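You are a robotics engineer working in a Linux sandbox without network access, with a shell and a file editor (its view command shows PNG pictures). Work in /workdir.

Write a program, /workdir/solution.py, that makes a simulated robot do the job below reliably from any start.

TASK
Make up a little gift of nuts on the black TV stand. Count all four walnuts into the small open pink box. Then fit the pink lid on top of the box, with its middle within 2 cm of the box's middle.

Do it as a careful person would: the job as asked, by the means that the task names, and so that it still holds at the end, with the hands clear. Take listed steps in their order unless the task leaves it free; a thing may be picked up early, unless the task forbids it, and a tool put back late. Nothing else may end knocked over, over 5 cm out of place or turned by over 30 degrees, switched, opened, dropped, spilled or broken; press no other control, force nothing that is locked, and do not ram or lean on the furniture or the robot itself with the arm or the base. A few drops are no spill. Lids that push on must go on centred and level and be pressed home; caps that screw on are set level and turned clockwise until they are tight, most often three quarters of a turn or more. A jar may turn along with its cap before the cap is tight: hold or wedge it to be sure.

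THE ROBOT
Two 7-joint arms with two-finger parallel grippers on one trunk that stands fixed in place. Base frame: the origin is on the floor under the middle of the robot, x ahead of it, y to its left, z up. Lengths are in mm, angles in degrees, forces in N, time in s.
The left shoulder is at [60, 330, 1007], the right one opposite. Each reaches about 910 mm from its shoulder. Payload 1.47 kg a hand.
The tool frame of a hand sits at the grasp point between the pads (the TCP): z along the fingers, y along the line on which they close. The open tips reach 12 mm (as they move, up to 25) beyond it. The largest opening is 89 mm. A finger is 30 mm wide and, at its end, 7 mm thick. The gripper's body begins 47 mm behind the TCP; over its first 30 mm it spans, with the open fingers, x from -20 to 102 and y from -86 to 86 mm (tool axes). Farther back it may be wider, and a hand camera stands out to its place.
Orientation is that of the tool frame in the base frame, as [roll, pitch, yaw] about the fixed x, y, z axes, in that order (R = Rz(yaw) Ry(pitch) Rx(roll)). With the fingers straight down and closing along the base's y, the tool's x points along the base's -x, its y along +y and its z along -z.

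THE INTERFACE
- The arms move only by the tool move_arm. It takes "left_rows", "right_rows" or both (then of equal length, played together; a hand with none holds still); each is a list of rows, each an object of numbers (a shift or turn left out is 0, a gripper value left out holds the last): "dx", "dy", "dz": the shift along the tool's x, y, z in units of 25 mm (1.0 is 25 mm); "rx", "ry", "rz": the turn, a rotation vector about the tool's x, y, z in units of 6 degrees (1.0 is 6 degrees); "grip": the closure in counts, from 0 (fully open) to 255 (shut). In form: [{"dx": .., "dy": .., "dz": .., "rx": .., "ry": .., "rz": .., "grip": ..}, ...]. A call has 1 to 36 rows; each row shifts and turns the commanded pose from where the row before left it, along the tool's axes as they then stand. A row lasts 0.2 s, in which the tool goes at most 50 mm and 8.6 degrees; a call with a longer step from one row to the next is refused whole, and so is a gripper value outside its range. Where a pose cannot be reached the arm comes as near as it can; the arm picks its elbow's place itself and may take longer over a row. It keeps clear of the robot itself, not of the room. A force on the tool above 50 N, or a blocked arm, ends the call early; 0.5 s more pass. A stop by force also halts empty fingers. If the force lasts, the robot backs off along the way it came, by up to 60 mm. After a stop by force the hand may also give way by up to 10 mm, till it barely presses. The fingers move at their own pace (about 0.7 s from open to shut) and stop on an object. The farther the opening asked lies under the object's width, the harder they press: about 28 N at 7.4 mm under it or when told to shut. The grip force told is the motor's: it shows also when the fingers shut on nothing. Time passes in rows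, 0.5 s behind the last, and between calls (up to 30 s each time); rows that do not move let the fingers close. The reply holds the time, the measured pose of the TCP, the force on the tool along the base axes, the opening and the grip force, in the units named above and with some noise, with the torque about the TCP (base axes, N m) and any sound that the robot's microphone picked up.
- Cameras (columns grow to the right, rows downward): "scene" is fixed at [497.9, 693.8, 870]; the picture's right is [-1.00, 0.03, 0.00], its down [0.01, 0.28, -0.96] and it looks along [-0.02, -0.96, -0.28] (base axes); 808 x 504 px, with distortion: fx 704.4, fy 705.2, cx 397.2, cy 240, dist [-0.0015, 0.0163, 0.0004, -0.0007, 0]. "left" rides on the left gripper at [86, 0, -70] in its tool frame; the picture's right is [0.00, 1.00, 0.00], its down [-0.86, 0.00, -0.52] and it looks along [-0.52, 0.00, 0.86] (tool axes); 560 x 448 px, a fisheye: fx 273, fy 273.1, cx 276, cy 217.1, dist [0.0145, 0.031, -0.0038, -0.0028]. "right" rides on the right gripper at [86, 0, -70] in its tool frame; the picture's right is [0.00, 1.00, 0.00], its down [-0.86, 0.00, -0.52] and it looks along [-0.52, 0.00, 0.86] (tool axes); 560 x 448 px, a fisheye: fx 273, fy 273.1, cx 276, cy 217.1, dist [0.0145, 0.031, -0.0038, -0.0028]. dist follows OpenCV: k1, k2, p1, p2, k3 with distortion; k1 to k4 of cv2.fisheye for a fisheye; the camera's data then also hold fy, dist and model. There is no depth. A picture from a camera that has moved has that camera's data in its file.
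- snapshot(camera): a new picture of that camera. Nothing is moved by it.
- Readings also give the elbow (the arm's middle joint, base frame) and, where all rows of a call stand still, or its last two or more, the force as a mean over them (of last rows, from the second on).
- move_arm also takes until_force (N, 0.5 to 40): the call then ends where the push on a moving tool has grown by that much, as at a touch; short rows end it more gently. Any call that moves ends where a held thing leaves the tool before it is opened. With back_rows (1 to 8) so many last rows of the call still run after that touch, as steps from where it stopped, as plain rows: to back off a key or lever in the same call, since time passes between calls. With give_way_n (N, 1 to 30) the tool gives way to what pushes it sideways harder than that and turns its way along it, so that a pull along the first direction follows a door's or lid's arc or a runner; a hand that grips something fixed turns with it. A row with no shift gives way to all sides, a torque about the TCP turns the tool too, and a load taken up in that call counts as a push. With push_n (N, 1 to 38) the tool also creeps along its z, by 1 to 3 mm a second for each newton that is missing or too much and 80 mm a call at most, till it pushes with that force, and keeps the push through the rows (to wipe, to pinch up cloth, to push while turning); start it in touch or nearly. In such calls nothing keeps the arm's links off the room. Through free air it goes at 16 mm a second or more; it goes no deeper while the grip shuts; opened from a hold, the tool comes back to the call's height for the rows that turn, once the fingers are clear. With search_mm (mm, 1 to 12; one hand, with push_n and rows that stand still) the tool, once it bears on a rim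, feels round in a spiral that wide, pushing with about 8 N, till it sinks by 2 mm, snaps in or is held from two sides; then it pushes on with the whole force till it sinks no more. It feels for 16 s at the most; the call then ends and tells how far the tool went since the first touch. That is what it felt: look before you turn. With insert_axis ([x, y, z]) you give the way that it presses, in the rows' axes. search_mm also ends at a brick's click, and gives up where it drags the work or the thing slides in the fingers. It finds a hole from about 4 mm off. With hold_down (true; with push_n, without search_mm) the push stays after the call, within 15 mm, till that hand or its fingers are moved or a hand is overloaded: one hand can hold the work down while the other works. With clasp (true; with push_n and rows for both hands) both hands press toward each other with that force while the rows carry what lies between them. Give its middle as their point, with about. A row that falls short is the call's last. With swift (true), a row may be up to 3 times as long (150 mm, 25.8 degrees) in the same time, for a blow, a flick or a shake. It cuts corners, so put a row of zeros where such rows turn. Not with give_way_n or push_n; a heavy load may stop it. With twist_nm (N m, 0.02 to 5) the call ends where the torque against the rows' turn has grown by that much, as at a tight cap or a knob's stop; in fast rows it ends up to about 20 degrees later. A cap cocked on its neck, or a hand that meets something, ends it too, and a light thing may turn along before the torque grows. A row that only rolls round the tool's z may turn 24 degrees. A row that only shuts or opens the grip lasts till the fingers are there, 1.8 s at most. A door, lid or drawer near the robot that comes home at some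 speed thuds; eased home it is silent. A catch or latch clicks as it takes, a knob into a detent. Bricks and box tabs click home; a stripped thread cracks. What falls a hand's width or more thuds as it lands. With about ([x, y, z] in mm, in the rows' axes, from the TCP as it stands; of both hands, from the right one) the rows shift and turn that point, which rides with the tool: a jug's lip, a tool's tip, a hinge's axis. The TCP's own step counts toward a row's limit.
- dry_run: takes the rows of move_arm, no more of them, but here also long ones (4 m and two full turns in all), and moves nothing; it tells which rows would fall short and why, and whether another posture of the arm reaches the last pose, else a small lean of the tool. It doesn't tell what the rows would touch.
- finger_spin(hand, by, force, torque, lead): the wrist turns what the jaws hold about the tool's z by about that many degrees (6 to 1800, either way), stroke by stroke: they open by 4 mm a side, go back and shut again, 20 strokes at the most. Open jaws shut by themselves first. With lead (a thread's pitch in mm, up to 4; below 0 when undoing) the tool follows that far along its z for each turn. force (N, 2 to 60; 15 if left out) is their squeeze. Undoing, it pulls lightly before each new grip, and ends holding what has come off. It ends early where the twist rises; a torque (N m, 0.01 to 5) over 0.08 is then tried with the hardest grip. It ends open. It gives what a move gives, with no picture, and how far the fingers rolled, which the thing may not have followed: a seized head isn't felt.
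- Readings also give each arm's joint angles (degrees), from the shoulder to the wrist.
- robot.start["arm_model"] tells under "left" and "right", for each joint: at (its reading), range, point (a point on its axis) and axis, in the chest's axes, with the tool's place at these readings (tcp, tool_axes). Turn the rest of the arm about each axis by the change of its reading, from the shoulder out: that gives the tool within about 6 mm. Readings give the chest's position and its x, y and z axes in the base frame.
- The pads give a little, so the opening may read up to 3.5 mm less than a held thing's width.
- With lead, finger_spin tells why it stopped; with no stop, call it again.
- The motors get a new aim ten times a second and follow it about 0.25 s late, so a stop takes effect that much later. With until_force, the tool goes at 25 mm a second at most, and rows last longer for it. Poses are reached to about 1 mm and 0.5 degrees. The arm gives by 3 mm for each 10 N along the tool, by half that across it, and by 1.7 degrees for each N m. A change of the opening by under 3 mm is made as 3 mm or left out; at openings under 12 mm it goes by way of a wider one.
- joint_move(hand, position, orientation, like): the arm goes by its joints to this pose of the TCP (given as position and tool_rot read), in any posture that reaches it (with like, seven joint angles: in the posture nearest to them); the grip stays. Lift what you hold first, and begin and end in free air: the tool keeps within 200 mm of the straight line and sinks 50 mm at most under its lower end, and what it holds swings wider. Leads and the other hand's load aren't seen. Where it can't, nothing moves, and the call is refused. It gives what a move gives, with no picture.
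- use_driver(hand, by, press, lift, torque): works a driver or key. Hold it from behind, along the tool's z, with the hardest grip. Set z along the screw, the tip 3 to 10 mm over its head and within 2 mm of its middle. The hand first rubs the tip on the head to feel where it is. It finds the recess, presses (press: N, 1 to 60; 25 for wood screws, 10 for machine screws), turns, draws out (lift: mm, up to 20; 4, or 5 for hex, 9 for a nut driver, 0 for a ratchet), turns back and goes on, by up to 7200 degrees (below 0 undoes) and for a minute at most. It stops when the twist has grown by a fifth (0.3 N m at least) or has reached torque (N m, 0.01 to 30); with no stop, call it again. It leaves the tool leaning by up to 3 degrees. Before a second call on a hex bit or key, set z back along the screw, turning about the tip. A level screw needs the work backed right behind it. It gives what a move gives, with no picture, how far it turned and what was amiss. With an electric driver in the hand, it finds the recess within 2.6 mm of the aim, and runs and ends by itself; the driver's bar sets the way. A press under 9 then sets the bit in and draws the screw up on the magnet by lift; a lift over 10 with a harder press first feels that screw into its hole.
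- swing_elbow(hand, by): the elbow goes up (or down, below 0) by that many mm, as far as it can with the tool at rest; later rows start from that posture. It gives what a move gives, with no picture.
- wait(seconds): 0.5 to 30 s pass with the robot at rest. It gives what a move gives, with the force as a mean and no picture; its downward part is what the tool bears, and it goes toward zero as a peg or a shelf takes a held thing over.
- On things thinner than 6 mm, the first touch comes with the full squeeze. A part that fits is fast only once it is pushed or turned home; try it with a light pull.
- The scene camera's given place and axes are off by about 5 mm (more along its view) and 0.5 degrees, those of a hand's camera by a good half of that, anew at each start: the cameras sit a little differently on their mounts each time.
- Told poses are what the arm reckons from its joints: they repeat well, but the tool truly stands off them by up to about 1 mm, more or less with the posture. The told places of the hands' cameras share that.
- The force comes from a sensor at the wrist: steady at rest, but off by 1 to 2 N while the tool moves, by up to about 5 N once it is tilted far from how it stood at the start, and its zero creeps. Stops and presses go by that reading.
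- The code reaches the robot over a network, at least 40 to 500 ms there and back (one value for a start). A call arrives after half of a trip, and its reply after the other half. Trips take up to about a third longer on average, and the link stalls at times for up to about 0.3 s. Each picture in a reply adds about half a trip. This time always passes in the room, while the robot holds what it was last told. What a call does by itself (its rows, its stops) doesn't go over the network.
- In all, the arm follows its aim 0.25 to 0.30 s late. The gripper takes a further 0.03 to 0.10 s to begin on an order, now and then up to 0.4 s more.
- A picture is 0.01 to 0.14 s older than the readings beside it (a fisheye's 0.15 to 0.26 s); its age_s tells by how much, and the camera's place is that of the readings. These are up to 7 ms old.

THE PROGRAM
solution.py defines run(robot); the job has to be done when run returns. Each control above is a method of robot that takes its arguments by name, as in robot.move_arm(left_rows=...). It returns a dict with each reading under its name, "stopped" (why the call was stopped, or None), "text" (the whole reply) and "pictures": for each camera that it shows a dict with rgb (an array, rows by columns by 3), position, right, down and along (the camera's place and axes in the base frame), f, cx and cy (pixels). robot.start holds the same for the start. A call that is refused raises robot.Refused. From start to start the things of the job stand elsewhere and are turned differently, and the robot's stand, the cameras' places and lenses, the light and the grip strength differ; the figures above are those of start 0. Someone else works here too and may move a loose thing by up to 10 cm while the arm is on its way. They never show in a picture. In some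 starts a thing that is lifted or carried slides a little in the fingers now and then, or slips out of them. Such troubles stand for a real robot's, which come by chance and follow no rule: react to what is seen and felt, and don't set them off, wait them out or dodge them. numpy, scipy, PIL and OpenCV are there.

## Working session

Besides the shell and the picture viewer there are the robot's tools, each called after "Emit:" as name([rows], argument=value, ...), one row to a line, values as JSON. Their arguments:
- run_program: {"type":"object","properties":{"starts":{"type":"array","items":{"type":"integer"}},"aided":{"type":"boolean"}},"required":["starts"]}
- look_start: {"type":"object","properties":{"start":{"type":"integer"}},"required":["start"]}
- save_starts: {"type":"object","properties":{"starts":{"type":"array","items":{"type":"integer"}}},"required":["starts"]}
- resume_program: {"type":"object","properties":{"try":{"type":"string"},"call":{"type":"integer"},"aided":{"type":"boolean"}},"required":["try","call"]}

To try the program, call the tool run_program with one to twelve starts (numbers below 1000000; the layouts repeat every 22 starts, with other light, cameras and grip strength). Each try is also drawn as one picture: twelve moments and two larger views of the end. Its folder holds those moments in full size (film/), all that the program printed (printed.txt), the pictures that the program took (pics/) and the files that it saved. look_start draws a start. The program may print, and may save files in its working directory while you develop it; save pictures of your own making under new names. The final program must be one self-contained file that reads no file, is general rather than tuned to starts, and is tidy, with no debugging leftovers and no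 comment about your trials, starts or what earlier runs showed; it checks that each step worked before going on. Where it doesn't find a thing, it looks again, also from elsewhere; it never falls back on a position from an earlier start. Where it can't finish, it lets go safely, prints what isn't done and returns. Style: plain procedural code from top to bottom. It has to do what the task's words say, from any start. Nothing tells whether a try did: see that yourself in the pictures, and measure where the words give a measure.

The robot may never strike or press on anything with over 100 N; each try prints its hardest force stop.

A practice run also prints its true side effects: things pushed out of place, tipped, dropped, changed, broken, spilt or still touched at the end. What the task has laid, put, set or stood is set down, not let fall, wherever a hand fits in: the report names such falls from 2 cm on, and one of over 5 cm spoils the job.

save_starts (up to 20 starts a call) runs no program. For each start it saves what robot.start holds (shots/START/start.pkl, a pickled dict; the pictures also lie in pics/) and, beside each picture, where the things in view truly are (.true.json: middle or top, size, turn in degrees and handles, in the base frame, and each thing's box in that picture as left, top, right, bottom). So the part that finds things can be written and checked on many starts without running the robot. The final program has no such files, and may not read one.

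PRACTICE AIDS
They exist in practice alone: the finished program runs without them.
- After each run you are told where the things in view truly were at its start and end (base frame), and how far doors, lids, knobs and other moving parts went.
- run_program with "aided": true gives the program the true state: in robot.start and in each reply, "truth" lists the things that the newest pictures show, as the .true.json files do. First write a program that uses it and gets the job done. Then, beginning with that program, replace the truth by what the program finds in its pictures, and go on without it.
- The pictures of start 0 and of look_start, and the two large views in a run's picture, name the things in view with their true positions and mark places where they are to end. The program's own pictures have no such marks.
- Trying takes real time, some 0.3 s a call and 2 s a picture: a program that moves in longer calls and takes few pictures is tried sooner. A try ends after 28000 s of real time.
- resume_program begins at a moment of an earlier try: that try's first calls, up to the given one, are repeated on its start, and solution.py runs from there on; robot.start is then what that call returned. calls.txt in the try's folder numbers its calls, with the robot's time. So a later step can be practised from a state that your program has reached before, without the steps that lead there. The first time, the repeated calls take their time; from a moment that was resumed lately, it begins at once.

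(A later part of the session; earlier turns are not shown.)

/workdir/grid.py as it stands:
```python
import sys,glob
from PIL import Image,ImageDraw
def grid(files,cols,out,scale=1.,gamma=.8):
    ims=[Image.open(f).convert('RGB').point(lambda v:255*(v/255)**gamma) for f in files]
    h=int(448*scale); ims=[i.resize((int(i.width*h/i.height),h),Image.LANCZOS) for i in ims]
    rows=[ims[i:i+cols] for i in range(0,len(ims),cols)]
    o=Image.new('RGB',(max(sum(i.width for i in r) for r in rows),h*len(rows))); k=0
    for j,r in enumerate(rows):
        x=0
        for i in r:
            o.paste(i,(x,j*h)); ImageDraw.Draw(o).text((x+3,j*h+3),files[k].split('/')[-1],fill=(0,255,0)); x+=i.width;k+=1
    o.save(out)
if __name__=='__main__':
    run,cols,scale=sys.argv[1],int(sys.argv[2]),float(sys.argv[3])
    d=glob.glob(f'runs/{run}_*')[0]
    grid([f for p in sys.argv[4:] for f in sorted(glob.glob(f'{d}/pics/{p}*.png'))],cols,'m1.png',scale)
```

Emit:
run_program(starts=[11,0,2,7], aided=true)

```text
start 11: the program ran to its end; ended at 271 s after 183 calls; force stops 0; side effects: none; picture: runs/011_start11/film.png
truly, at the start (base frame, mm): walnut middle [608.0, -85.0, 487.0], turned -135.0 degrees; bead box middle [523.0, 127.0, 498.0], turned -163.0 degrees; walnut middle [544.0, -78.0, 487.0], turned -135.0 degrees; walnut middle [580.0, -14.0, 487.0], turned -135.0 degrees; walnut middle [513.0, -27.0, 487.0], turned -37.0 degrees; bead box lid middle [460.0, 237.0, 468.0], turned -166.0 degrees; pedestal bowl middle [712.0, -164.0, 537.0], turned -69.0 degrees; glass paperweight middle [604.0, -222.0, 491.0], turned -69.0 degrees; old telephone handset middle [693.0, -310.0, 504.0], turned -57.0 degrees; tablet case middle [562.0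, -39.0, 466.0], turned -61.0 degrees; slim telephone middle [693.0, -310.0, 475.0], turned -57.0 degrees
truly, at the end (base frame, mm): bead box middle [523.0, 121.0, 498.0], turned -163.0 degrees; bead box lid middle [524.0, 120.0, 532.0], turned -163.0 degrees; small photo frame middle [144.0, 594.0, 1096.0], turned -45.0 degrees
Done: the walnuts are in the box and the lid is pressed home.

start 0: the program ran to its end; ended at 711 s after 393 calls; force stops 0; side effects: none; picture: runs/011_start0/film.png
truly, at the start (base frame, mm): walnut middle [470.0, -290.0, 487.0], turned 180.0 degrees; bead box middle [569.0, -20.0, 498.0], turned 153.0 degrees; walnut middle [430.0, -240.0, 487.0], turned 180.0 degrees; walnut middle [500.0, -220.0, 487.0], turned 180.0 degrees; walnut middle [470.0, -170.0, 487.0], turned 180.0 degrees; bead box lid middle [707.0, 25.0, 468.0], turned 36.0 degrees; glass paperweight middle [370.0, -384.0, 491.0], turned -114.0 degrees; pedestal bowl middle [487.0, -420.0, 537.0], turned -114.0 degrees; tablet case middle [470.0, -226.0, 466.0], turned -106.0 degrees
truly, at the end (base frame, mm): bead box middle [554.0, -4.0, 498.0], turned 151.0 degrees; bead box lid middle [554.0, -5.0, 532.0], turned 151.0 degrees; keepsake plaque middle [577.0, 648.0, 1094.0], turned -94.0 degrees; old telephone handset middle [370.0, -510.0, 504.0], turned -102.0 degrees; pedestal bowl middle [487.0, -420.0, 537.0], turned -114.0 degrees; glass paperweight middle [370.0, -384.0, 491.0], turned -114.0 degrees
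truly, parts that move: disc tray slides from 0 (shut) to 135 (open) mm: 0 at the start, 0 to 0 on the way, 0 at the end
Setback: the walnut does not go into the box.
Setback: the lid is not where it was.
Setback: the lid does not go home.
Setback: the lid does not go home.
Done: the walnuts are in the box and the lid is pressed home.

start 2: the program ran to its end; ended at 1112 s after 594 calls; force stops 0; side effects: bead box was pushed out of place; picture: runs/011_start2/film.png
truly, at the start (base frame, mm): walnut middle [679.0, -155.0, 487.0], turned -135.0 degrees; bead box middle [733.0, 188.0, 498.0], turned 71.0 degrees; walnut middle [615.0, -148.0, 487.0], turned -135.0 degrees; walnut middle [630.0, -44.0, 487.0], turned -97.0 degrees; walnut middle [588.0, -105.0, 487.0], turned 37.0 degrees; bead box lid middle [620.0, 113.0, 468.0], turned -117.0 degrees; pedestal bowl middle [783.0, -235.0, 537.0], turned -69.0 degrees; glass paperweight middle [674.0, -292.0, 491.0], turned -69.0 degrees; tablet case middle [633.0, -110.0, 466.0], turned -61.0 degrees; old telephone handset middle [764.0, -381.0, 504.0], turned -57.0 degrees; slim telephone middle [764.0, -381.0, 475.0], turned -57.0 degrees
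truly, at the end (base frame, mm): bead box middle [680.0, 197.0, 498.0], turned 49.0 degrees; bead box lid middle [682.0, 197.0, 532.0], turned -131.0 degrees
truly, parts that move: disc tray slides from 0 (shut) to 135 (open) mm: 0 at the start, 0 to 0 on the way, 0 at the end; disc player eject button slides from 0 (shut) to 2 (open) mm: -0 at the start, -0 to -0 on the way, -0 at the end
Setback: the box is not where it was.
Setback: the lid does not go home.
Setback: the lid does not go home.
Setback: the lid does not go home.
Setback: the lid does not go home.
Not done: 4 of 4 walnuts are in the box, and the lid is not fitted.

start 7: the program ran to its end; ended at 557 s after 390 calls; force stops 0; side effects: none; picture: runs/011_start7/film.png
truly, at the start (base frame, mm): walnut middle [679.0, -155.0, 487.0], turned -135.0 degrees; bead box middle [488.0, 190.0, 498.0], turned 45.0 degrees; walnut middle [615.0, -148.0, 487.0], turned -135.0 degrees; walnut middle [651.0, -85.0, 487.0], turned -135.0 degrees; walnut middle [594.0, -71.0, 487.0], turned -135.0 degrees; bead box lid middle [721.0, 174.0, 468.0], turned 56.0 degrees; tablet case middle [633.0, -110.0, 466.0], turned -61.0 degrees; glass paperweight middle [674.0, -292.0, 491.0], turned -69.0 degrees; pedestal bowl middle [783.0, -235.0, 537.0], turned -69.0 degrees; old telephone handset middle [764.0, -381.0, 504.0], turned -57.0 degrees; slim telephone middle [764.0, -381.0, 475.0], turned -57.0 degrees
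truly, at the end (base frame, mm): walnut middle [677.0, -145.0, 487.0], turned -156.0 degrees; bead box middle [493.0, 181.0, 498.0], turned 44.0 degrees; walnut middle [491.0, 180.0, 504.0], turned 33.0 degrees; walnut middle [507.0, 169.0, 479.0], turned 24.0 degrees; bead box lid middle [721.0, 174.0, 468.0], turned 56.0 degrees; small photo frame middle [215.0, 523.0, 1096.0], turned -45.0 degrees
truly, parts that move: disc tray slides from 0 (shut) to 135 (open) mm: 0 at the start, 0 to 0 on the way, 0 at the end
Setback: the walnut does not go into the box.
Setback: the walnut does not go into the box.
Setback: the walnut does not go into the box.
Setback: the walnut does not go into the box.
Not done: 3 of 4 walnuts are in the box, and the lid is not fitted.
```

```bash
cd /workdir && grep -n -v "plan_route\|set_gap\|= look" runs/011_start7/log.txt | cut -c1-210 | sed -n '100,190p'
```

```text
153: 196.2     = track lid False (721.4 174.4 460.0 | y55.2 p0.0 r0.0) TRUE [721.0, 174.0, 468.0] y56.0 t0 
154: 196.2     = track_nuts [ 678.5 -154.   487.2]d[-0.5  1.   0.2] inbox 0 
155: 200.4     = move False 5 want [ 672.8 -149.2  502.9] at (672.7 -149.4 502.6 | y140.2 p43.9 r-179.9) F [0.5, -0.1, 0.0] gap 52.0  
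157: 201.5     = nut_share 0.94 
159: 204.8     = move False  want [ 632.9 -115.7  571.8] at (632.4 -116.0 571.4 | y140.2 p43.9 r-179.9) F [0.4, -0.7, 0.0] gap 35.6  
160: 204.8   > box_nut right
161: 204.8     > approach put a walnut into the box right cost 27 end (487.5 182.6 520.4 | y134.4 p0.0 r180.0)
164: 211.6     = track box True (486.9 189.4 460.0 | y44.5 p-0.0 r-0.0) TRUE [487.0, 189.0, 498.0] y45.0 t0 
165: 215.5     = move True 3 want [488.  182.6 520.4] at (487.6 183.3 553.2 | y134.5 p0.1 r-179.8) F [0.2, -0.2, 0.3] gap 35.6 stopped in row 16 (right hand): the force on the tool changed by as much as was ask
166: 216.3     = move False  want [487.6 183.3 554.7] at (487.3 182.1 554.3 | y134.5 p0.1 r-179.8) F [0.1, -0.8, -0.3] gap 35.6  
168: 217.4     = track box True (487.0 189.4 460.0 | y44.5 p-0.0 r-0.0) TRUE [487.0, 189.0, 498.0] y45.0 t0 
169: 218.9     = move False  want [488.  182.6 590.4] at (488.1 182.1 590.5 | y134.5 p0.0 r-179.8) F [0.5, 0.0, -0.1] gap 35.6  
170: 218.9     > approach put a walnut into the box right cost 24 end (486.1 192.9 519.2 | y104.5 p-10.0 r180.0)
173: 222.0     = track box True (486.5 189.6 460.0 | y44.8 p-0.0 r-0.0) TRUE [487.0, 189.0, 498.0] y45.0 t0 
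174: 225.8     = move True 3 want [485.5 193.2 519.2] at (486.3 191.7 551.6 | y104.7 p-10.0 r-179.9) F [0.0, 0.1, 1.0] gap 35.6 stopped in row 15 (right hand): the force on the tool changed by as much as was as
175: 226.6     = move False  want [486.3 191.7 553.1] at (486.4 190.9 553.0 | y104.7 p-9.9 r-179.9) F [0.0, -0.4, -0.2] gap 35.6  
177: 227.6     = track box True (486.8 189.3 460.0 | y44.8 p-0.0 r-0.0) TRUE [487.0, 189.0, 498.0] y45.0 t0 
178: 229.0     = move False  want [487.1 187.3 589.2] at (487.7 186.2 588.9 | y104.6 p-10.0 r-179.9) F [0.3, 0.1, -0.3] gap 35.6  
179: 229.0     > approach put a walnut into the box right cost 28 end (490.4 182.6 520.4 | y-30.2 p-0.0 r-180.0)
182: 236.9     = track box True (486.7 189.4 460.0 | y44.6 p-0.0 r-0.0) TRUE [487.0, 189.0, 498.0] y45.0 t0 
183: 240.9     = move True 3 want [490.2 182.7 520.4] at (490.4 182.3 550.0 | y-30.5 p0.0 r179.9) F [0.3, 0.0, 0.5] gap 35.2 stopped in row 16 (right hand): the force on the tool changed by as much as was asked
184: 241.7     = move False  want [490.4 182.3 551.5] at (490.3 182.1 550.9 | y-30.5 p0.0 r179.9) F [0.2, -0.1, -0.2] gap 35.2  
186: 242.8     = track box True (486.7 189.7 460.0 | y43.7 p-0.0 r-0.0) TRUE [487.0, 189.0, 498.0] y45.0 t0 
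187: 244.2     = move False  want [490.2 182.7 590.4] at (490.2 182.0 590.2 | y-30.5 p0.0 r-179.9) F [0.1, -0.3, -0.4] gap 35.2  
188: 244.2     > approach put a walnut into the box right cost 22 end (489.9 193.3 521.1 | y-76.3 p10.0 r-180.0)
191: 247.3     = track box True (486.2 189.4 460.0 | y44.3 p-0.0 r-0.0) TRUE [487.0, 189.0, 498.0] y45.0 t0 
192: 251.3     = move True 3 want [489.5 193.  521.1] at (491.7 190.2 552.0 | y-76.1 p10.0 r179.9) F [0.3, -0.3, 1.0] gap 35.2 stopped in row 16 (right hand): the force on the tool changed by as much as was ask
193: 252.1     = move False  want [491.7 190.2 553.5] at (490.4 190.4 552.8 | y-76.0 p10.0 r179.9) F [0.4, 0.0, -0.4] gap 35.2  
195: 253.2     = track box True (486.1 189.5 460.0 | y44.3 p-0.0 r-0.0) TRUE [487.0, 189.0, 498.0] y45.0 t0 
196: 254.6     = move False  want [491.  187.1 591.1] at (490.4 187.3 591.9 | y-75.6 p9.9 r179.9) F [0.1, 0.1, -0.3] gap 35.2  
197: 254.6     > approach put a walnut into the box right cost 22 end (485.4 192.1 521.1 | y-75.7 p10.0 r-180.0)
200: 257.1     = track box True (486.1 189.6 460.0 | y44.5 p-0.0 r-0.0) TRUE [487.0, 189.0, 498.0] y45.0 t0 
201: 261.1     = move True 3 want [485.5 192.1 521.1] at (487.1 189.4 552.4 | y-75.5 p10.0 r-179.9) F [0.1, -0.1, 0.4] gap 35.2 stopped in row 16 (right hand): the force on the tool changed by as much as was as
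202: 261.9     = move False  want [487.1 189.4 553.9] at (486.6 188.6 553.5 | y-75.6 p10.0 r-179.9) F [0.2, -0.2, -0.2] gap 35.2  
204: 262.9     = track box True (486.1 189.8 460.0 | y44.4 p-0.0 r-0.0) TRUE [487.0, 189.0, 498.0] y45.0 t0 
205: 264.3     = move False  want [487.  186.2 591.1] at (486.4 186.4 590.8 | y-75.6 p9.9 r180.0) F [0.1, 0.0, -0.4] gap 35.2  
206: 264.3   ! box_nut Trouble('the walnut does not go into the box')
207: 264.3 ! shift_next_nut Trouble('the walnut does not go into the box')
208: 264.3 PRINT Setback: the walnut does not go into the box.
209: 264.3 > put_down 
210: 264.3   > approach put a thing down right cost 51 end (672.8 -149.2 502.9 | y140.0 p44.0 r180.0)
212: 274.2   = move False 5 want [ 659.5 -138.   520.9] at (659.8 -139.1 521.4 | y139.8 p44.0 r179.8) F [0.4, -0.3, -0.1] gap 34.4  
213: 277.6   = move True 3 want [ 672.8 -149.2  499.9] at (670.4 -147.7 502.6 | y140.3 p44.0 r-179.8) F [0.3, -0.4, 0.6] gap 33.2 stopped in row 14 (right hand): the force on the tool changed by as much as was 
215: 280.6   = move False  want [ 632.9 -115.7  571.8] at (632.2 -116.3 572.4 | y140.3 p44.0 r-179.9) F [0.6, -0.2, -0.3] gap 47.6  
217: 281.6 = track box False (486.1 189.8 460.0 | y44.4 p-0.0 r-0.0) TRUE [487.0, 189.0, 498.0] y45.0 t0 
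218: 281.6 = track lid False (721.4 174.4 460.0 | y55.2 p0.0 r0.0) TRUE [721.0, 174.0, 468.0] y56.0 t0 
219: 281.6 = track_nuts [ 678.4 -151.4  487. ]d[2.4 0.6 0. ] inbox 0 
220: 281.6 > shift_next_nut 
221: 281.6   > pick_nut [ 678.4 -151.4  487. ] seat [ 5.6 -0.  16.4] right cost 44 end (672.7 -146.6 502.7 | y140.0 p44.0 r180.0)
222: 281.6     > approach pick up a walnut right cost 44 end (672.7 -146.6 502.7 | y140.0 p44.0 r180.0)
226: 285.3     = track box False (486.1 189.8 460.0 | y44.4 p-0.0 r-0.0) TRUE [487.0, 189.0, 498.0] y45.0 t0 
227: 285.3     = track lid False (721.4 174.4 460.0 | y55.2 p0.0 r0.0) TRUE [721.0, 174.0, 468.0] y56.0 t0 
228: 285.3     = track_nuts [ 678.  -151.1  487. ]d[2.  0.9 0. ] inbox 0 
229: 289.6     = move False 5 want [ 672.3 -146.4  502.7] at (672.9 -146.4 502.3 | y139.9 p44.0 r180.0) F [0.6, -0.4, 0.0] gap 51.6  
231: 290.7     = nut_share 0.86 
233: 293.9     = move False  want [ 632.4 -112.9  571.6] at (631.6 -113.4 571.5 | y139.9 p43.9 r180.0) F [0.3, -0.4, -0.3] gap 32.8  
234: 293.9   > box_nut right
235: 293.9     > approach put a walnut into the box right cost 23 end (477.8 181.7 520.4 | y44.4 p-0.0 r180.0)
238: 300.3     = track box True (486.1 189.3 460.0 | y44.4 p-0.0 r-0.0) TRUE [487.0, 189.0, 498.0] y45.0 t0 
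239: 304.5     = move True 3 want [477.8 181.2 520.4] at (477.8 182.8 550.5 | y44.3 p0.3 r179.9) F [0.1, -0.2, 0.8] gap 32.8 stopped in row 17 (right hand): the force on the tool changed by as much as was asked
240: 305.2     = move False  want [477.8 182.8 552. ] at (477.6 181.7 551.4 | y44.3 p0.3 r179.9) F [0.2, 0.1, -0.2] gap 32.8  
242: 306.3     = track box True (485.7 189.1 460.0 | y44.4 p-0.0 r-0.0) TRUE [487.0, 189.0, 498.0] y45.0 t0 
243: 308.0     = move False  want [477.8 181.2 590.4] at (478.0 180.9 590.7 | y44.8 p0.1 r179.9) F [0.4, -0.2, -0.2] gap 32.8  
244: 308.0     > approach put a walnut into the box right cost 24 end (482.3 194.7 520.2 | y134.4 p0.0 r171.0)
247: 312.0     = track box True (486.7 189.4 460.0 | y43.9 p-0.0 r-0.0) TRUE [487.0, 189.0, 498.0] y45.0 t0 
248: 316.2     = move True 3 want [483.2 195.  520.2] at (480.2 193.5 550.1 | y133.9 p0.1 r171.0) F [0.1, -0.1, 0.0] gap 32.5 stopped in row 17 (right hand): the force on the tool changed by as much as was aske
249: 317.0     = move False  want [480.2 193.5 551.6] at (481.1 193.0 552.2 | y133.9 p0.0 r170.9) F [0.1, -0.1, 0.0] gap 32.5  
251: 318.0     = track box True (488.3 185.7 460.0 | y43.3 p-0.0 r-0.0) TRUE [488.0, 186.0, 498.0] y44.0 t0 
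252: 319.5     = move False  want [479.3 191.2 590.2] at (479.3 191.1 589.5 | y133.9 p-0.2 r171.5) F [0.1, -0.1, -0.4] gap 32.5  
253: 319.5     > approach put a walnut into the box right cost 24 end (497.3 178.3 520.2 | y133.3 p0.0 r171.0)
256: 322.7     = track box True (488.1 186.3 460.0 | y43.7 p-0.0 r-0.0) TRUE [488.0, 186.0, 498.0] y44.0 t0 
257: 326.5     = move True 3 want [497.1 179.  520.2] at (495.9 176.8 553.6 | y133.7 p-0.2 r170.9) F [0.0, 0.0, 0.9] gap 32.5 stopped in row 15 (right hand): the force on the tool changed by as much as was aske
258: 328.1     = move False  want [495.9 176.8 555.1] at (496.7 176.1 554.7 | y133.7 p-0.2 r170.9) F [0.1, 0.0, 0.0] gap 32.5  
260: 329.2     = track box True (488.1 186.2 460.0 | y43.6 p-0.0 r-0.0) TRUE [488.0, 186.0, 498.0] y44.0 t0 
261: 330.6     = move False  want [493.1 175.2 590.2] at (492.5 174.7 590.5 | y133.7 p0.5 r171.3) F [-0.2, -0.2, -0.3] gap 32.5  
262: 330.6     > approach put a walnut into the box right cost 20 end (493.0 183.2 520.2 | y133.6 p0.0 r171.0)
265: 333.1     = track box True (488.2 186.4 460.0 | y43.6 p-0.0 r-0.0) TRUE [488.0, 186.0, 498.0] y44.0 t0 
266: 336.9     = move True 3 want [493.1 183.4 520.2] at (491.7 183.2 554.1 | y133.7 p0.3 r170.8) F [0.1, -0.2, 1.1] gap 32.5 stopped in row 15 (right hand): the force on the tool changed by as much as was aske
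267: 337.7     = move False  want [491.7 183.2 555.6] at (491.5 181.3 554.9 | y133.7 p0.3 r170.9) F [0.1, -0.2, 0.0] gap 32.5  
269: 338.8     = track box True (488.3 186.0 460.0 | y43.4 p-0.0 r-0.0) TRUE [488.0, 186.0, 498.0] y44.0 t0 
270: 340.3     = move False  want [489.1 179.6 590.2] at (489.4 179.5 590.2 | y133.3 p0.0 r171.4) F [0.6, 0.4, -0.1] gap 32.5  
271: 340.3     > approach put a walnut into the box right cost 22 end (479.9 178.0 520.4 | y43.4 p-0.0 r180.0)
274: 344.3     = track box True (487.6 186.1 460.0 | y43.9 p-0.0 r-0.0) TRUE [488.0, 186.0, 498.0] y44.0 t0 
275: 348.2     = move True 3 want [479.3 178.1 520.4] at (480.7 178.6 554.0 | y43.9 p0.0 r-179.9) F [0.2, 0.1, 0.7] gap 32.5 stopped in row 16 (right hand): the force on the tool changed by as much as was asked
276: 349.0     = move False  want [480.7 178.6 555.5] at (480.3 177.8 554.9 | y43.9 p0.1 r-179.9) F [0.2, -0.1, -0.3] gap 32.5  
278: 350.1     = track box True (487.5 186.0 460.0 | y43.9 p-0.0 r-0.0) TRUE [488.0, 186.0, 498.0] y44.0 t0 
279: 351.5     = move False  want [479.3 178.1 590.4] at (478.3 177.8 590.2 | y43.9 p-0.1 r179.6) F [0.1, -0.2, -0.4] gap 32.5  
280: 351.5   ! box_nut Trouble('the walnut does not go into the box')
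281: 351.5 ! shift_next_nut Trouble('the walnut does not go into the box')
282: 351.5 PRINT Setback: the walnut does not go into the box.
283: 351.5 > put_down 
```

```bash
cd /workdir && grep -n "put a walnut\|move True\|move False 3" runs/011_start7/log.txt | cut -c1-170 | head -14; grep -n "= look" runs/011_start7/log.txt | sed -n '8,26p' | cut -c1-100; cat sheet.py
```

```text
55:  62.3     > approach put a walnut into the box left cost 9 end (479.2 198.4 514.4 | y-45.7 p-0.0 r-180.0)
59:  75.3     = move False 3 want [478.8 198.1 514.4] at (478.3 197.9 515.9 | y-45.2 p-0.1 r180.0) F [-0.1, 0.1, -0.1] gap 32.8  
83:  99.5     > approach put a walnut into the box left cost 10 end (494.6 180.2 514.4 | y-45.4 p0.0 r-180.0)
87: 112.7     = move False 3 want [494.8 180.8 514.4] at (495.0 180.0 515.6 | y-45.4 p0.0 r179.9) F [-0.1, -0.1, 0.0] gap 32.5  
111: 136.5     > approach put a walnut into the box left cost 15 end (484.4 190.5 514.4 | y-45.5 p0.0 r-180.0)
115: 150.2     = move True 3 want [484.7 190.4 514.4] at (484.0 190.7 523.8 | y-45.3 p-0.2 r-179.9) F [0.1, -0.1, 0.0] gap 33.2 stopped in row 26 (left hand): the force o
161: 204.8     > approach put a walnut into the box right cost 27 end (487.5 182.6 520.4 | y134.4 p0.0 r180.0)
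165: 215.5     = move True 3 want [488.  182.6 520.4] at (487.6 183.3 553.2 | y134.5 p0.1 r-179.8) F [0.2, -0.2, 0.3] gap 35.6 stopped in row 16 (right hand): the force o
170: 218.9     > approach put a walnut into the box right cost 24 end (486.1 192.9 519.2 | y104.5 p-10.0 r180.0)
174: 225.8     = move True 3 want [485.5 193.2 519.2] at (486.3 191.7 551.6 | y104.7 p-10.0 r-179.9) F [0.0, 0.1, 1.0] gap 35.6 stopped in row 15 (right hand): the force 
179: 229.0     > approach put a walnut into the box right cost 28 end (490.4 182.6 520.4 | y-30.2 p-0.0 r-180.0)
183: 240.9     = move True 3 want [490.2 182.7 520.4] at (490.4 182.3 550.0 | y-30.5 p0.0 r179.9) F [0.3, 0.0, 0.5] gap 35.2 stopped in row 16 (right hand): the force on 
188: 244.2     > approach put a walnut into the box right cost 22 end (489.9 193.3 521.1 | y-76.3 p10.0 r-180.0)
192: 251.3     = move True 3 want [489.5 193.  521.1] at (491.7 190.2 552.0 | y-76.1 p10.0 r179.9) F [0.3, -0.3, 1.0] gap 35.2 stopped in row 16 (right hand): the force o
57:  69.2     = look #7 (479.5 198.6 590.3 | y-45.8 p-0.1 r180.0) 
60:  76.4     = look #8 (478.3 197.9 515.8 | y-45.3 p-0.1 r180.0) 
64:  80.7   = look #9 (479.2 198.2 589.5 | y-45.8 p0.4 r179.8) 
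73:  90.7     = look #10 (621.2 -73.9 587.8 | y160.0 p20.0 r179.9) 
78:  96.2     = look #11 (644.4 -83.0 502.9 | y160.0 p20.0 r179.9) 
85: 106.5     = look #12 (495.0 180.3 590.3 | y-45.4 p0.0 r179.9) 
88: 113.8     = look #13 (495.0 180.1 515.7 | y-45.4 p0.0 r179.9) 
92: 118.1   = look #14 (494.0 180.5 589.8 | y-45.3 p0.1 r-179.6) 
101: 127.6     = look #15 (583.6 -130.8 586.4 | y149.9 p24.8 r179.8) 
106: 133.2     = look #16 (611.3 -147.0 503.8 | y150.0 p25.3 r-179.7) 
113: 144.2     = look #17 (484.6 190.7 590.4 | y-45.8 p0.1 r180.0) 
117: 152.1     = look #18 (483.9 190.6 525.7 | y-45.3 p-0.2 r-179.9) 
121: 156.2   = look #19 (484.9 190.9 590.1 | y-45.4 p0.1 r-180.0) 
131: 174.1       = look #20 (468.5 157.7 606.1 | y60.0 p-30.1 r-179.9) 
136: 179.0       = look #21 (489.2 174.7 611.4 | y-79.8 p0.2 r-180.0) 
141: 186.8       = look #22 (471.7 182.3 611.5 | y-160.3 p0.0 r179.9) 
151: 196.2     = look #23 (632.2 -116.1 571.9 | y139.7 p44.0 r179.8) 
156: 201.5     = look #24 (672.5 -149.2 502.8 | y140.2 p43.9 r-179.9) 
163: 211.6     = look #25 (487.6 182.8 590.6 | y134.6 p-0.1 r179.8) 
import sys,glob
from grid import grid
run=sys.argv[1]; cols=int(sys.argv[2]); sc=float(sys.argv[3])
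d=glob.glob(f'runs/{run}*')[0]
fs=[f for f in sorted(glob.glob(d+'/pics/*.png'),key=lambda f:int(f.split('/')[-1].split('_')[0])) if not f.split('/')[-1].startswith('000')]
idx=[]
for a in sys.argv[4:]:
    idx+=list(range(int(a.split('-')[0]),int(a.split('-')[1])+1)) if '-' in a else [int(a)]
grid([fs[i] for i in idx if i<len(fs)],cols,'m1.png',sc)
```

```bash
cd /workdir && python sheet.py 011_start7 3 1.0 7 8 12 13 17 18 19 22 25
```

```text
(no output)
```

View /workdir/m1.png

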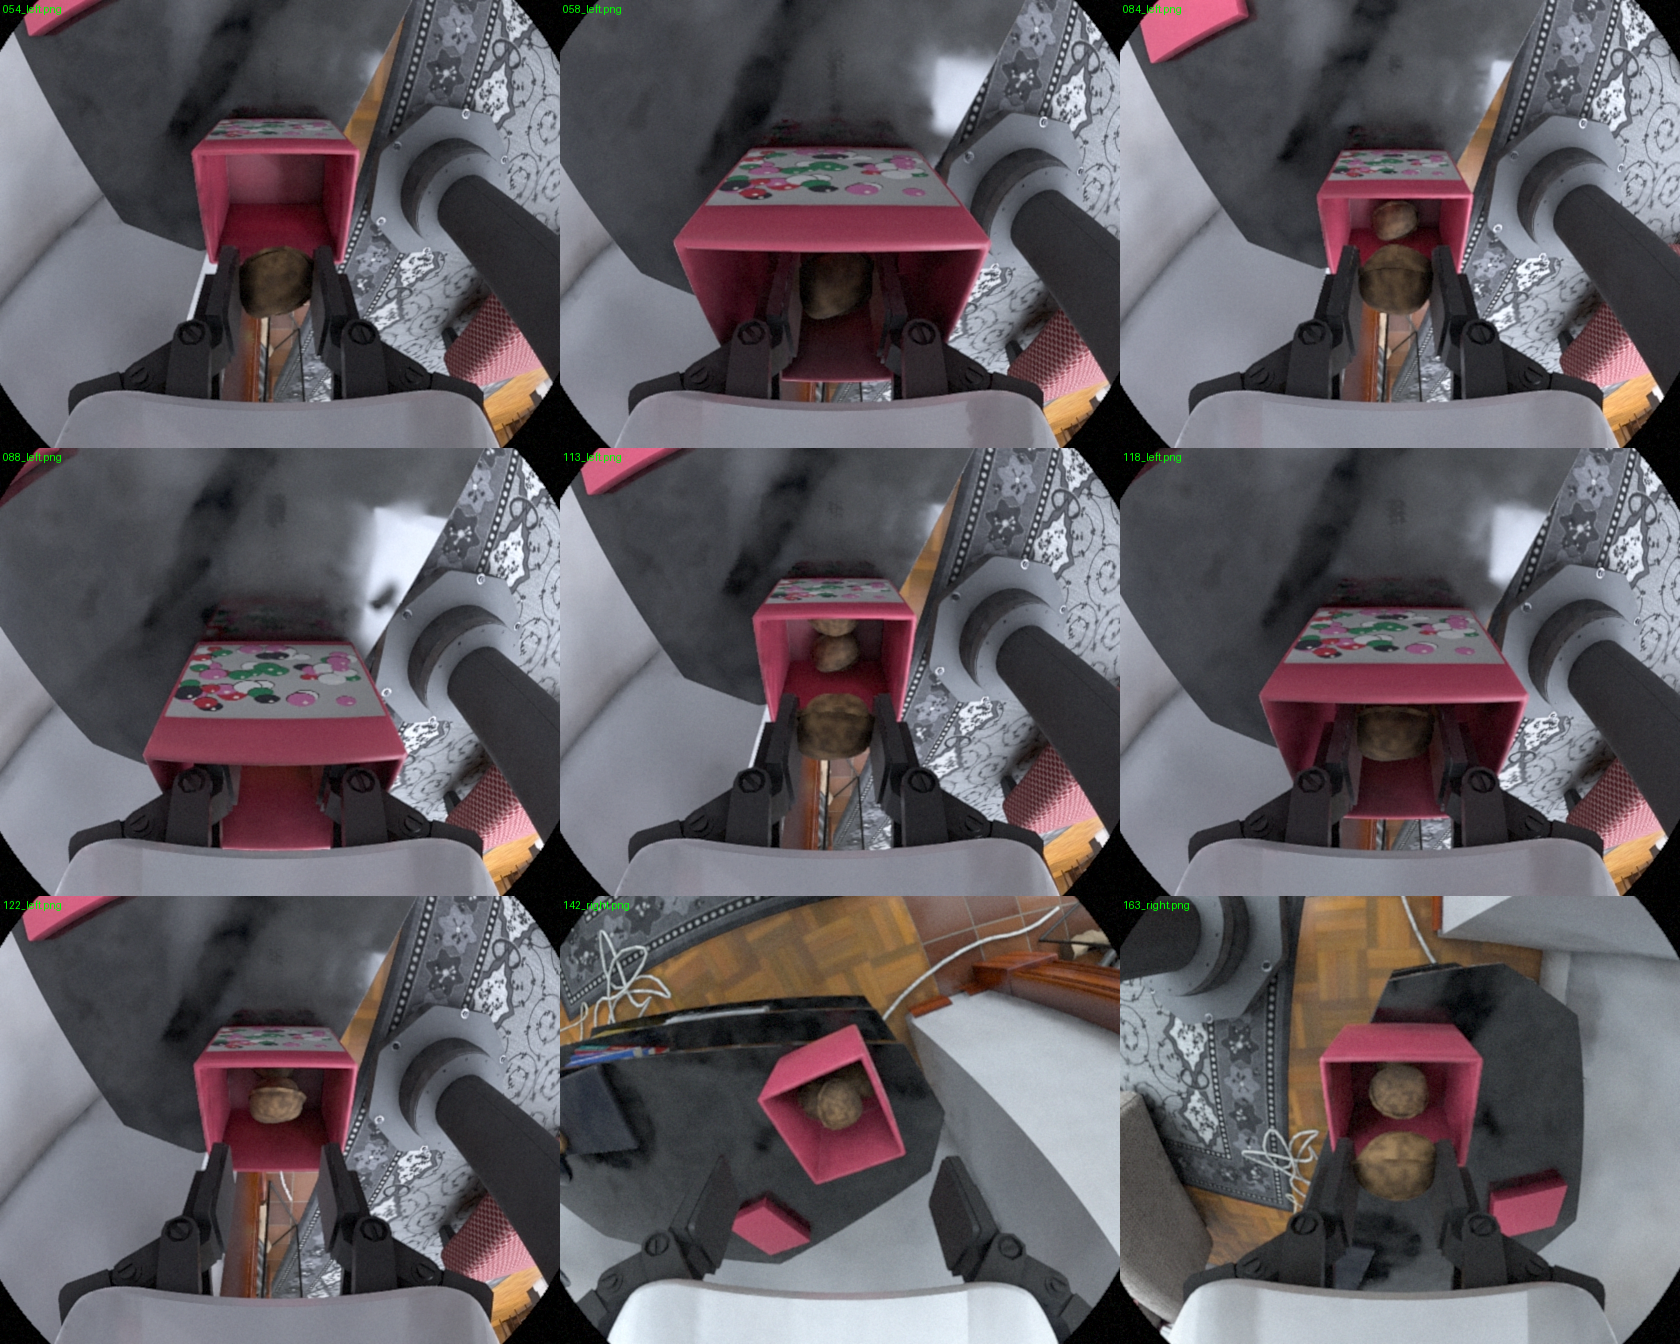

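```bash
cd /workdir && grep -n "put a walnut\|move True 3\|move False 3\|PRINT" runs/011_start0/log.txt | cut -c1-150 | head -28; echo; grep -n "put_lid_on" runs/011_start0/log.txt | head
```

```text
55:  56.2     > approach put a walnut into the box left cost 3 end (563.5 -31.4 514.4 | y63.1 p0.0 r180.0)
59:  66.5     = move False 3 want [563.6 -31.5 514.4] at (562.9 -31.1 514.5 | y62.7 p0.1 r180.0) F [0.1, -0.3, -0.1] gap 35.2  
83:  93.2     > approach put a walnut into the box left cost 3 end (573.5 -10.1 514.4 | y62.3 p0.0 r180.0)
87: 108.0     = move True 3 want [573.6  -9.8 514.4] at (573.6 -10.5 526.3 | y62.3 p0.3 r-179.8) F [0.2, 0.0, -0.2] gap 33.1 stopped in row 25 (left h
112: 137.2     > approach put a walnut into the box left cost 6 end (566.7 -22.9 514.4 | y62.5 p0.0 r180.0)
116: 152.3     = move True 3 want [566.9 -22.8 514.4] at (567.1 -22.5 519.2 | y62.5 p-0.2 r179.8) F [0.0, -0.1, 1.5] gap 35.2 stopped in row 27 (left 
141: 180.8     > approach put a walnut into the box left cost 8 end (569.5 -20.6 514.4 | y32.1 p0.0 r180.0)
145: 192.6     = move True 3 want [569.9 -20.6 514.4] at (570.3 -20.3 549.1 | y32.1 p0.0 r179.9) F [0.1, 0.0, 0.3] gap 35.2 stopped in row 17 (left ha
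150: 196.7     > approach put a walnut into the box left cost 4 end (566.8 -26.6 514.4 | y-117.8 p-0.0 r180.0)
154: 207.4     = move True 3 want [566.8 -26.1 514.4] at (567.2 -26.4 546.1 | y-117.8 p-0.1 r-179.9) F [0.4, -0.3, 0.6] gap 35.2 stopped in row 18 (le
159: 211.8     > approach put a walnut into the box left cost 5 end (572.9 -14.4 514.4 | y62.0 p0.0 r180.0)
163: 222.8     = move True 3 want [572.8 -15.3 514.4] at (573.5 -16.0 546.9 | y62.9 p0.0 r-179.9) F [0.5, 0.3, 0.8] gap 35.2 stopped in row 18 (left h
168: 227.2     > approach put a walnut into the box left cost 4 end (567.0 -26.4 514.4 | y62.3 p0.0 r180.0)
172: 234.8     = move True 3 want [566.8 -25.9 514.4] at (568.0 -26.1 549.1 | y61.9 p-0.2 r179.7) F [0.2, 0.0, 1.1] gap 35.2 stopped in row 17 (left h
177: 238.9     > approach put a walnut into the box left cost 4 end (567.4 -26.1 514.4 | y62.3 p0.0 r180.0)
181: 246.4     = move True 3 want [567.5 -25.9 514.4] at (568.1 -26.1 549.1 | y62.4 p-0.2 r179.8) F [0.6, 0.2, 1.0] gap 35.2 stopped in row 17 (left h
188: 250.6 PRINT Setback: the walnut does not go into the box.
193: 262.9   = move True 3 want [ 468.7 -282.   500.8] at (470.1 -279.9 503.9 | y100.1 p44.4 r-179.9) F [0.3, 0.8, 1.4] gap 35.2 stopped in row 14 (le
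215: 284.8     > approach put a walnut into the box left cost 7 end (567.4 -26.0 514.4 | y62.5 p0.0 r180.0)
219: 297.6     = move True 3 want [566.9 -25.9 514.4] at (567.3 -26.9 544.1 | y62.1 p-0.2 r-180.0) F [0.4, -0.2, 1.4] gap 34.7 stopped in row 19 (left
224: 302.0     > approach put a walnut into the box left cost 5 end (567.0 -27.0 514.4 | y-117.6 p-0.0 r-180.0)
228: 313.7     = move True 3 want [566.9 -26.  514.4] at (566.9 -26.7 539.5 | y-117.9 p-0.2 r179.9) F [-0.2, -0.3, 0.5] gap 34.7 stopped in row 20 (le
246: 336.8     = move True 3 want [706.7  24.1 497. ] at (707.2 24.8 505.2 | y-53.5 p-35.1 r179.9) F [-0.1, 0.0, 0.6] gap 36.3 stopped in row 12 (left
261: 353.9 PRINT Setback: the lid is not where it was.
284: 387.0     = move False 3 want [563.2 -23.7 557.1] at (563.5 -23.9 558.4 | y-27.6 p-4.0 r-176.6) F [0.1, -0.6, 0.0] gap 80.0  
305: 425.2     = move False 36 want [576.  -20.6 547. ] at (582.4 -25.0 565.2 | y62.0 p0.0 r179.8) F [-4.4, 2.5, 28.1] gap 16.3  
322: 446.7     = move False 36 want [573.8 -18.  547. ] at (580.5 -21.5 565.2 | y-88.3 p-0.2 r-179.7) F [-6.3, 3.9, 28.8] gap 16.8  
339: 470.0     = move False 36 want [571.6 -17.6 547. ] at (577.1 -20.9 565.3 | y1.7 p-0.1 r179.9) F [-7.6, 4.1, 29.1] gap 16.8  

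238: 320.6 > put_lid_on 
253: 344.8 > put_lid_on 
260: 353.9 ! put_lid_on Trouble('the lid is not where it was')
262: 353.9 > put_lid_on 
```

```bash
cd /workdir && n=$(grep -n "put_lid_on" runs/011_start0/log.txt | head -1 | cut -d: -f1); tail -n +$n runs/011_start0/log.txt | grep -v "plan_route\|track_nuts" | cut -c1-190 | head -120
```

```text
 320.6 > put_lid_on 
 320.6   > drag_lid 
 320.6     > approach draw the lid nearer left cost 35 end (634.7 75.1 545.0 | y-53.9 p-35.0 r180.0)
 329.8     = look #40 (709.6 24.2 545.2 | y-54.0 p-35.2 r180.0) 
 329.8     = track lid True (707.2 23.5 460.0 | y-143.5 p-0.0 r-0.0) TRUE [707.0, 25.0, 468.0] y36.0 t0 
 331.7     = set_gap 36 -> 36.3 
 333.7     = move False 4 want [706.7  24.1 513. ] at (707.4 24.0 513.5 | y-53.5 p-35.0 r179.9) F [0.3, -0.2, 0.6] gap 36.3  
 336.8     = move True 3 want [706.7  24.1 497. ] at (707.2 24.8 505.2 | y-53.5 p-35.1 r179.9) F [-0.1, 0.0, 0.6] gap 36.3 stopped in row 12 (left hand): the force on the tool changed by as 
 342.0     = move False  want [631.3  73.5 502.7] at (631.9 71.9 505.1 | y-53.6 p-34.9 r-179.7) F [1.4, -0.2, 4.1] gap 36.3  
 343.6     = move False  want [631.9  71.9 547.1] at (629.1 72.8 544.5 | y-53.7 p-34.6 r-179.7) F [0.0, -0.1, 0.5] gap 36.3  
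 344.8     = look #41 (630.0 72.7 544.4 | y-53.8 p-34.7 r-179.6) 
 344.8     = track box True (569.8 -20.4 460.0 | y152.3 p0.0 r0.0) TRUE [570.0, -20.0, 498.0] y152.0 t0 
 344.8     = track lid False (635.2 74.4 460.0 | y-143.9 p-0.0 r-0.0) TRUE [605.0, 87.0, 468.0] y37.0 t0 
 344.8 > put_lid_on 
 344.8   > take_lid 
 344.8     > approach take the lid left cost 8 end (635.2 74.4 478.9 | y-143.9 p-0.0 r180.0)
 353.9     = look #42 (634.8 74.8 549.4 | y-143.8 p-0.1 r-180.0) 
 353.9     = track lid True (606.1 86.2 460.0 | y36.6 p-0.0 r0.0) TRUE [605.0, 87.0, 468.0] y37.0 t0 
 353.9   ! take_lid Trouble('the lid is not where it was')
 353.9 ! put_lid_on Trouble('the lid is not where it was')
 353.9 PRINT Setback: the lid is not where it was.
 353.9 > put_lid_on 
 353.9   > take_lid 
 353.9     > approach take the lid left cost 1 end (606.1 86.2 478.9 | y-143.4 p0.0 r180.0)
 358.4     = look #43 (606.8 86.7 549.4 | y-143.3 p-0.1 r-180.0) 
 358.4     = track lid True (605.9 86.0 460.0 | y36.5 p0.0 r0.0) TRUE [605.0, 87.0, 468.0] y37.0 t0 
 360.1     = set_gap 89 -> 88.8 
 363.8     = move False 5 want [605.9  86.  478.9] at (604.9 85.9 479.4 | y-143.3 p-0.1 r-179.9) F [0.2, -0.5, 0.1] gap 88.8  
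 365.4     = set_gap 0 -> 80.0 
 367.4     = move False  want [605.9  86.  548.9] at (606.1 85.9 548.9 | y-143.5 p-0.1 r-180.0) F [-0.4, -0.5, -0.3] gap 80.0  
 367.4   > lay_lid left
 368.7     = look #44 (606.3 85.9 548.7 | y-143.5 p-0.1 r-180.0) 
 368.7       = fit_block 1 views share 1.00 worst 1.00 doubt 0.22 
 368.7     = measure_hold (-1.6 0.5 19.6 | y-0.1 p-0.2 r-179.8) lid (607.3 87.2 529.1 | y-143.4 p0.1 r0.2)  TRUE [607.0, 87.0, 537.0] y37.0 t0 
 368.7     > approach lay the lid on the box left cost 3 end (576.9 -19.0 543.6 | y-27.8 p-0.2 r179.8)
 377.1     = look #45 (522.9 5.4 576.0 | y-27.9 p-0.2 r179.7) 
 377.1     = track box True (569.2 -21.3 460.0 | y152.1 p0.0 r0.0) TRUE [570.0, -20.0, 498.0] y152.0 t0 
 378.9     = look #46 (522.9 5.4 576.0 | y-27.9 p-0.2 r179.7) 
 378.9       = fit_block 1 views share 1.00 worst 1.00 doubt 0.19 
 378.9     = measure_hold (-1.5 0.3 19.1 | y0.1 p0.0 r-179.3) lid (521.5 5.7 556.9 | y-28.0 p-0.2 r0.4)  TRUE [523.0, 6.0, 565.0] y152.0 t0 
 383.7     = move False 4 want [563.2 -23.7 568.6] at (562.8 -23.3 567.2 | y-27.6 p-4.0 r-176.6) F [-0.1, -0.4, 0.1] gap 80.0  
 387.0     = move False 3 want [563.2 -23.7 557.1] at (563.5 -23.9 558.4 | y-27.6 p-4.0 r-176.6) F [0.1, -0.6, 0.0] gap 80.0  
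 389.8     = move False 5 want [574.  -20.4 557.1] at (575.2 -21.1 557.2 | y-27.5 p-4.1 r-176.6) F [-0.1, -0.6, 0.0] gap 80.0  
 391.7     = move False 5 want [576.1 -19.9 551.6] at (575.7 -19.9 552.9 | y-27.9 p0.0 r179.4) F [0.1, -0.1, 2.2] gap 80.0  
 395.6     = move True 12 want [576.1 -19.9 537.1] at (576.0 -20.8 544.8 | y-27.9 p-0.1 r179.3) F [-0.2, -0.5, 1.8] gap 80.0 stopped in row 16 (left hand): the force on the tool changed by a
 396.8     = set_gap 89 -> 88.8 
 398.4     = move False  want [575.4 -19.5 572.8] at (575.6 -19.7 572.7 | y-27.9 p0.3 r179.0) F [-0.1, -0.3, 0.3] gap 88.8  
 398.4 > close_box 
 398.4     > examine_lid left
 398.4       > approach have a look left cost 6 end (546.7 2.8 602.1 | y-40.0 p-30.0 r180.0)
 405.0       = look #47 (546.9 2.3 602.2 | y-39.9 p-29.9 r-179.8) 
 405.0       > approach have a look left cost 17 end (577.8 -14.8 610.0 | y60.0 p0.0 r180.0)
 413.0       = look #48 (577.4 -14.9 610.2 | y59.8 p0.0 r180.0) 
 413.0       = fit_block 2 views share 1.00 worst 1.00 doubt 0.17 
 413.0   = examine_lid True (576.0 -20.6 526.2 | y-27.9 p-0.1 r0.1)  TRUE [576.0, -20.0, 534.0] y152.0 t1 box TRUE [575.0, -19.0, 498.0] y152.0 t0 
 413.0   > press_lid 
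 413.0     > approach press the lid home left cost 0 end (576.0 -20.6 565.0 | y62.1 p0.0 r180.0)
 416.2     = set_gap 16 -> 16.8 
 418.2     = move False 4 want [576.  -20.6 577. ] at (575.4 -20.7 577.7 | y62.0 p-0.0 r179.9) F [0.1, -0.4, 0.1] gap 16.8  
 425.2     = move False 36 want [576.  -20.6 547. ] at (582.4 -25.0 565.2 | y62.0 p0.0 r179.8) F [-4.4, 2.5, 28.1] gap 16.3  
 426.9     = move False  want [576.  -20.6 601. ] at (569.0 -15.7 581.7 | y62.4 p-0.1 r-179.9) F [-0.2, -0.2, 0.4] gap 16.1  
 426.9   = press_lid ('left', False) 
 426.9     > examine_lid left
 426.9       > approach have a look left cost 4 end (533.5 -56.3 616.1 | y40.0 p-15.0 r180.0)
 429.6       = look #49 (533.9 -56.3 616.2 | y39.9 p-14.9 r-179.8) 
 429.6       > approach have a look left cost 16 end (577.2 -27.2 610.5 | y-80.0 p0.0 r180.0)
 435.0       = look #50 (577.1 -27.1 610.9 | y-80.0 p-0.1 r-179.9) 
 435.0       = fit_block 2 views share 0.79 worst 0.16 doubt 0.22 
 435.0   = examine_lid True (573.8 -18.0 523.9 | y-27.9 p-0.8 r0.1)  TRUE [574.0, -18.0, 532.0] y152.0 t0 box TRUE [573.0, -17.0, 498.0] y152.0 t0 
 435.0   > press_lid 
 435.0     > approach press the lid home left cost 1 end (573.8 -18.0 565.0 | y-87.9 p0.0 r180.0)
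 437.8     = set_gap 16 -> 16.1 
 439.9     = move False 4 want [573.8 -18.  577. ] at (574.2 -17.2 576.4 | y-87.7 p0.0 r180.0) F [0.0, -0.1, 0.3] gap 16.1  
 446.7     = move False 36 want [573.8 -18.  547. ] at (580.5 -21.5 565.2 | y-88.3 p-0.2 r-179.7) F [-6.3, 3.9, 28.8] gap 16.8  
 448.4     = move False  want [573.8 -18.  601. ] at (567.3 -13.7 583.3 | y-87.8 p-0.1 r179.9) F [-0.2, -0.3, 0.4] gap 16.1  
 448.4   = press_lid ('left', False) 
 448.4     > examine_lid left
 448.4       > approach have a look left cost 5 end (601.6 30.1 613.8 | y-120.0 p-15.0 r180.0)
 451.8       = look #51 (601.8 29.6 614.1 | y-119.9 p-15.1 r179.9) 
 451.8       > approach have a look left cost 17 end (580.6 -18.0 608.2 | y0.0 p0.0 r180.0)
 457.0       = look #52 (580.6 -18.3 608.7 | y0.0 p0.0 r180.0) 
 457.0       = fit_block 2 views share 0.88 worst 0.09 doubt 0.21 
 457.0   = examine_lid True (571.6 -17.6 524.3 | y-28.2 p-0.8 r0.5)  TRUE [571.0, -17.0, 532.0] y152.0 t0 box TRUE [571.0, -16.0, 498.0] y152.0 t0 
 457.0   > press_lid 
 457.0     > approach press the lid home left cost 1 end (571.6 -17.6 565.0 | y1.8 p0.0 r180.0)
 461.1     = set_gap 16 -> 16.1 
 463.3     = move False 4 want [571.6 -17.6 577. ] at (572.0 -17.4 576.6 | y1.7 p0.1 r180.0) F [-0.2, -0.1, 0.1] gap 16.1  
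 470.0     = move False 36 want [571.6 -17.6 547. ] at (577.1 -20.9 565.3 | y1.7 p-0.1 r179.9) F [-7.6, 4.1, 29.1] gap 16.8  
 471.8     = move False  want [571.6 -17.6 601. ] at (566.0 -13.8 582.6 | y1.7 p0.0 r180.0) F [-0.2, -0.1, 0.2] gap 16.1  
 471.8   = press_lid ('left', False) 
 471.8     > examine_lid left
 471.8       > approach have a look left cost 6 end (529.0 -53.3 614.2 | y40.0 p-15.0 r180.0)
 475.3       = look #53 (529.1 -53.5 614.4 | y40.1 p-14.9 r179.9) 
 475.3       > approach have a look left cost 17 end (572.8 -24.2 608.6 | y-80.0 p0.0 r180.0)
 480.7       = look #54 (572.9 -24.0 608.4 | y-80.1 p0.1 r180.0) 
 480.7       = fit_block 2 views share 0.78 worst 0.20 doubt 0.21 
 480.7   = examine_lid True (568.9 -15.9 524.0 | y-28.3 p-1.1 r-0.4)  TRUE [569.0, -15.0, 532.0] y152.0 t0 box TRUE [568.0, -14.0, 498.0] y152.0 t0 
 480.7   > press_lid 
 480.7     > approach press the lid home left cost 0 end (568.9 -15.9 565.0 | y-88.3 p0.0 r180.0)
 483.4     = set_gap 16 -> 16.1 
 485.5     = move False 4 want [568.9 -15.9 577. ] at (568.7 -15.8 577.0 | y-88.6 p0.0 r-180.0) F [0.3, -0.2, 0.4] gap 16.1  
 492.5     = move False 36 want [568.9 -15.9 547. ] at (574.0 -19.8 565.1 | y-88.2 p-0.2 r-179.8) F [-6.6, 4.7, 30.6] gap 16.8  
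 494.4     = move False  want [568.9 -15.9 601. ] at (563.3 -12.2 582.1 | y-88.2 p0.0 r179.9) F [0.0, 0.0, 0.2] gap 16.1  
 494.4   = press_lid ('left', False) 
 494.4     > examine_lid left
 494.4       > approach have a look left cost 5 end (578.6 38.8 613.9 | y-100.0 p-15.0 r-180.0)
 497.3       = look #55 (578.5 38.8 613.6 | y-100.0 p-14.9 r-179.9) 
 497.3       > approach have a look left cost 18 end (575.2 -13.6 608.3 | y20.0 p0.0 r180.0)
 502.8       = look #56 (574.9 -13.6 608.9 | y19.9 p0.0 r179.8) 
 502.8       = fit_block 2 views share 0.88 worst 0.09 doubt 0.21 
 502.8   = examine_lid True (566.9 -14.0 524.4 | y-27.9 p-0.3 r1.1)  TRUE [567.0, -14.0, 532.0] y152.0 t0 box TRUE [566.0, -13.0, 498.0] y152.0 t0 
 502.8   > press_lid 
 502.8     > approach press the lid home left cost 1 end (566.9 -14.0 565.0 | y17.1 p0.0 r180.0)
 505.5     = set_gap 16 -> 16.1 
 507.6     = move False 4 want [566.9 -14.  577. ] at (566.9 -13.6 577.2 | y17.5 p-0.1 r-179.7) F [-0.2, -0.3, 0.5] gap 16.1  
 514.6     = move False 36 want [566.9 -14.  547. ] at (571.8 -17.4 565.0 | y17.2 p-0.2 r180.0) F [-7.8, 4.5, 31.6] gap 17.2  
 516.4     = move False  want [566.9 -14.  601. ] at (561.6 -10.2 581.2 | y16.6 p0.3 r180.0) F [-0.2, 0.0, 0.3] gap 16.1  
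 516.4   = press_lid ('left', False) 
 516.4 ! close_box Trouble('the lid does not go home')
 516.4 PRINT Setback: the lid does not go home.
```

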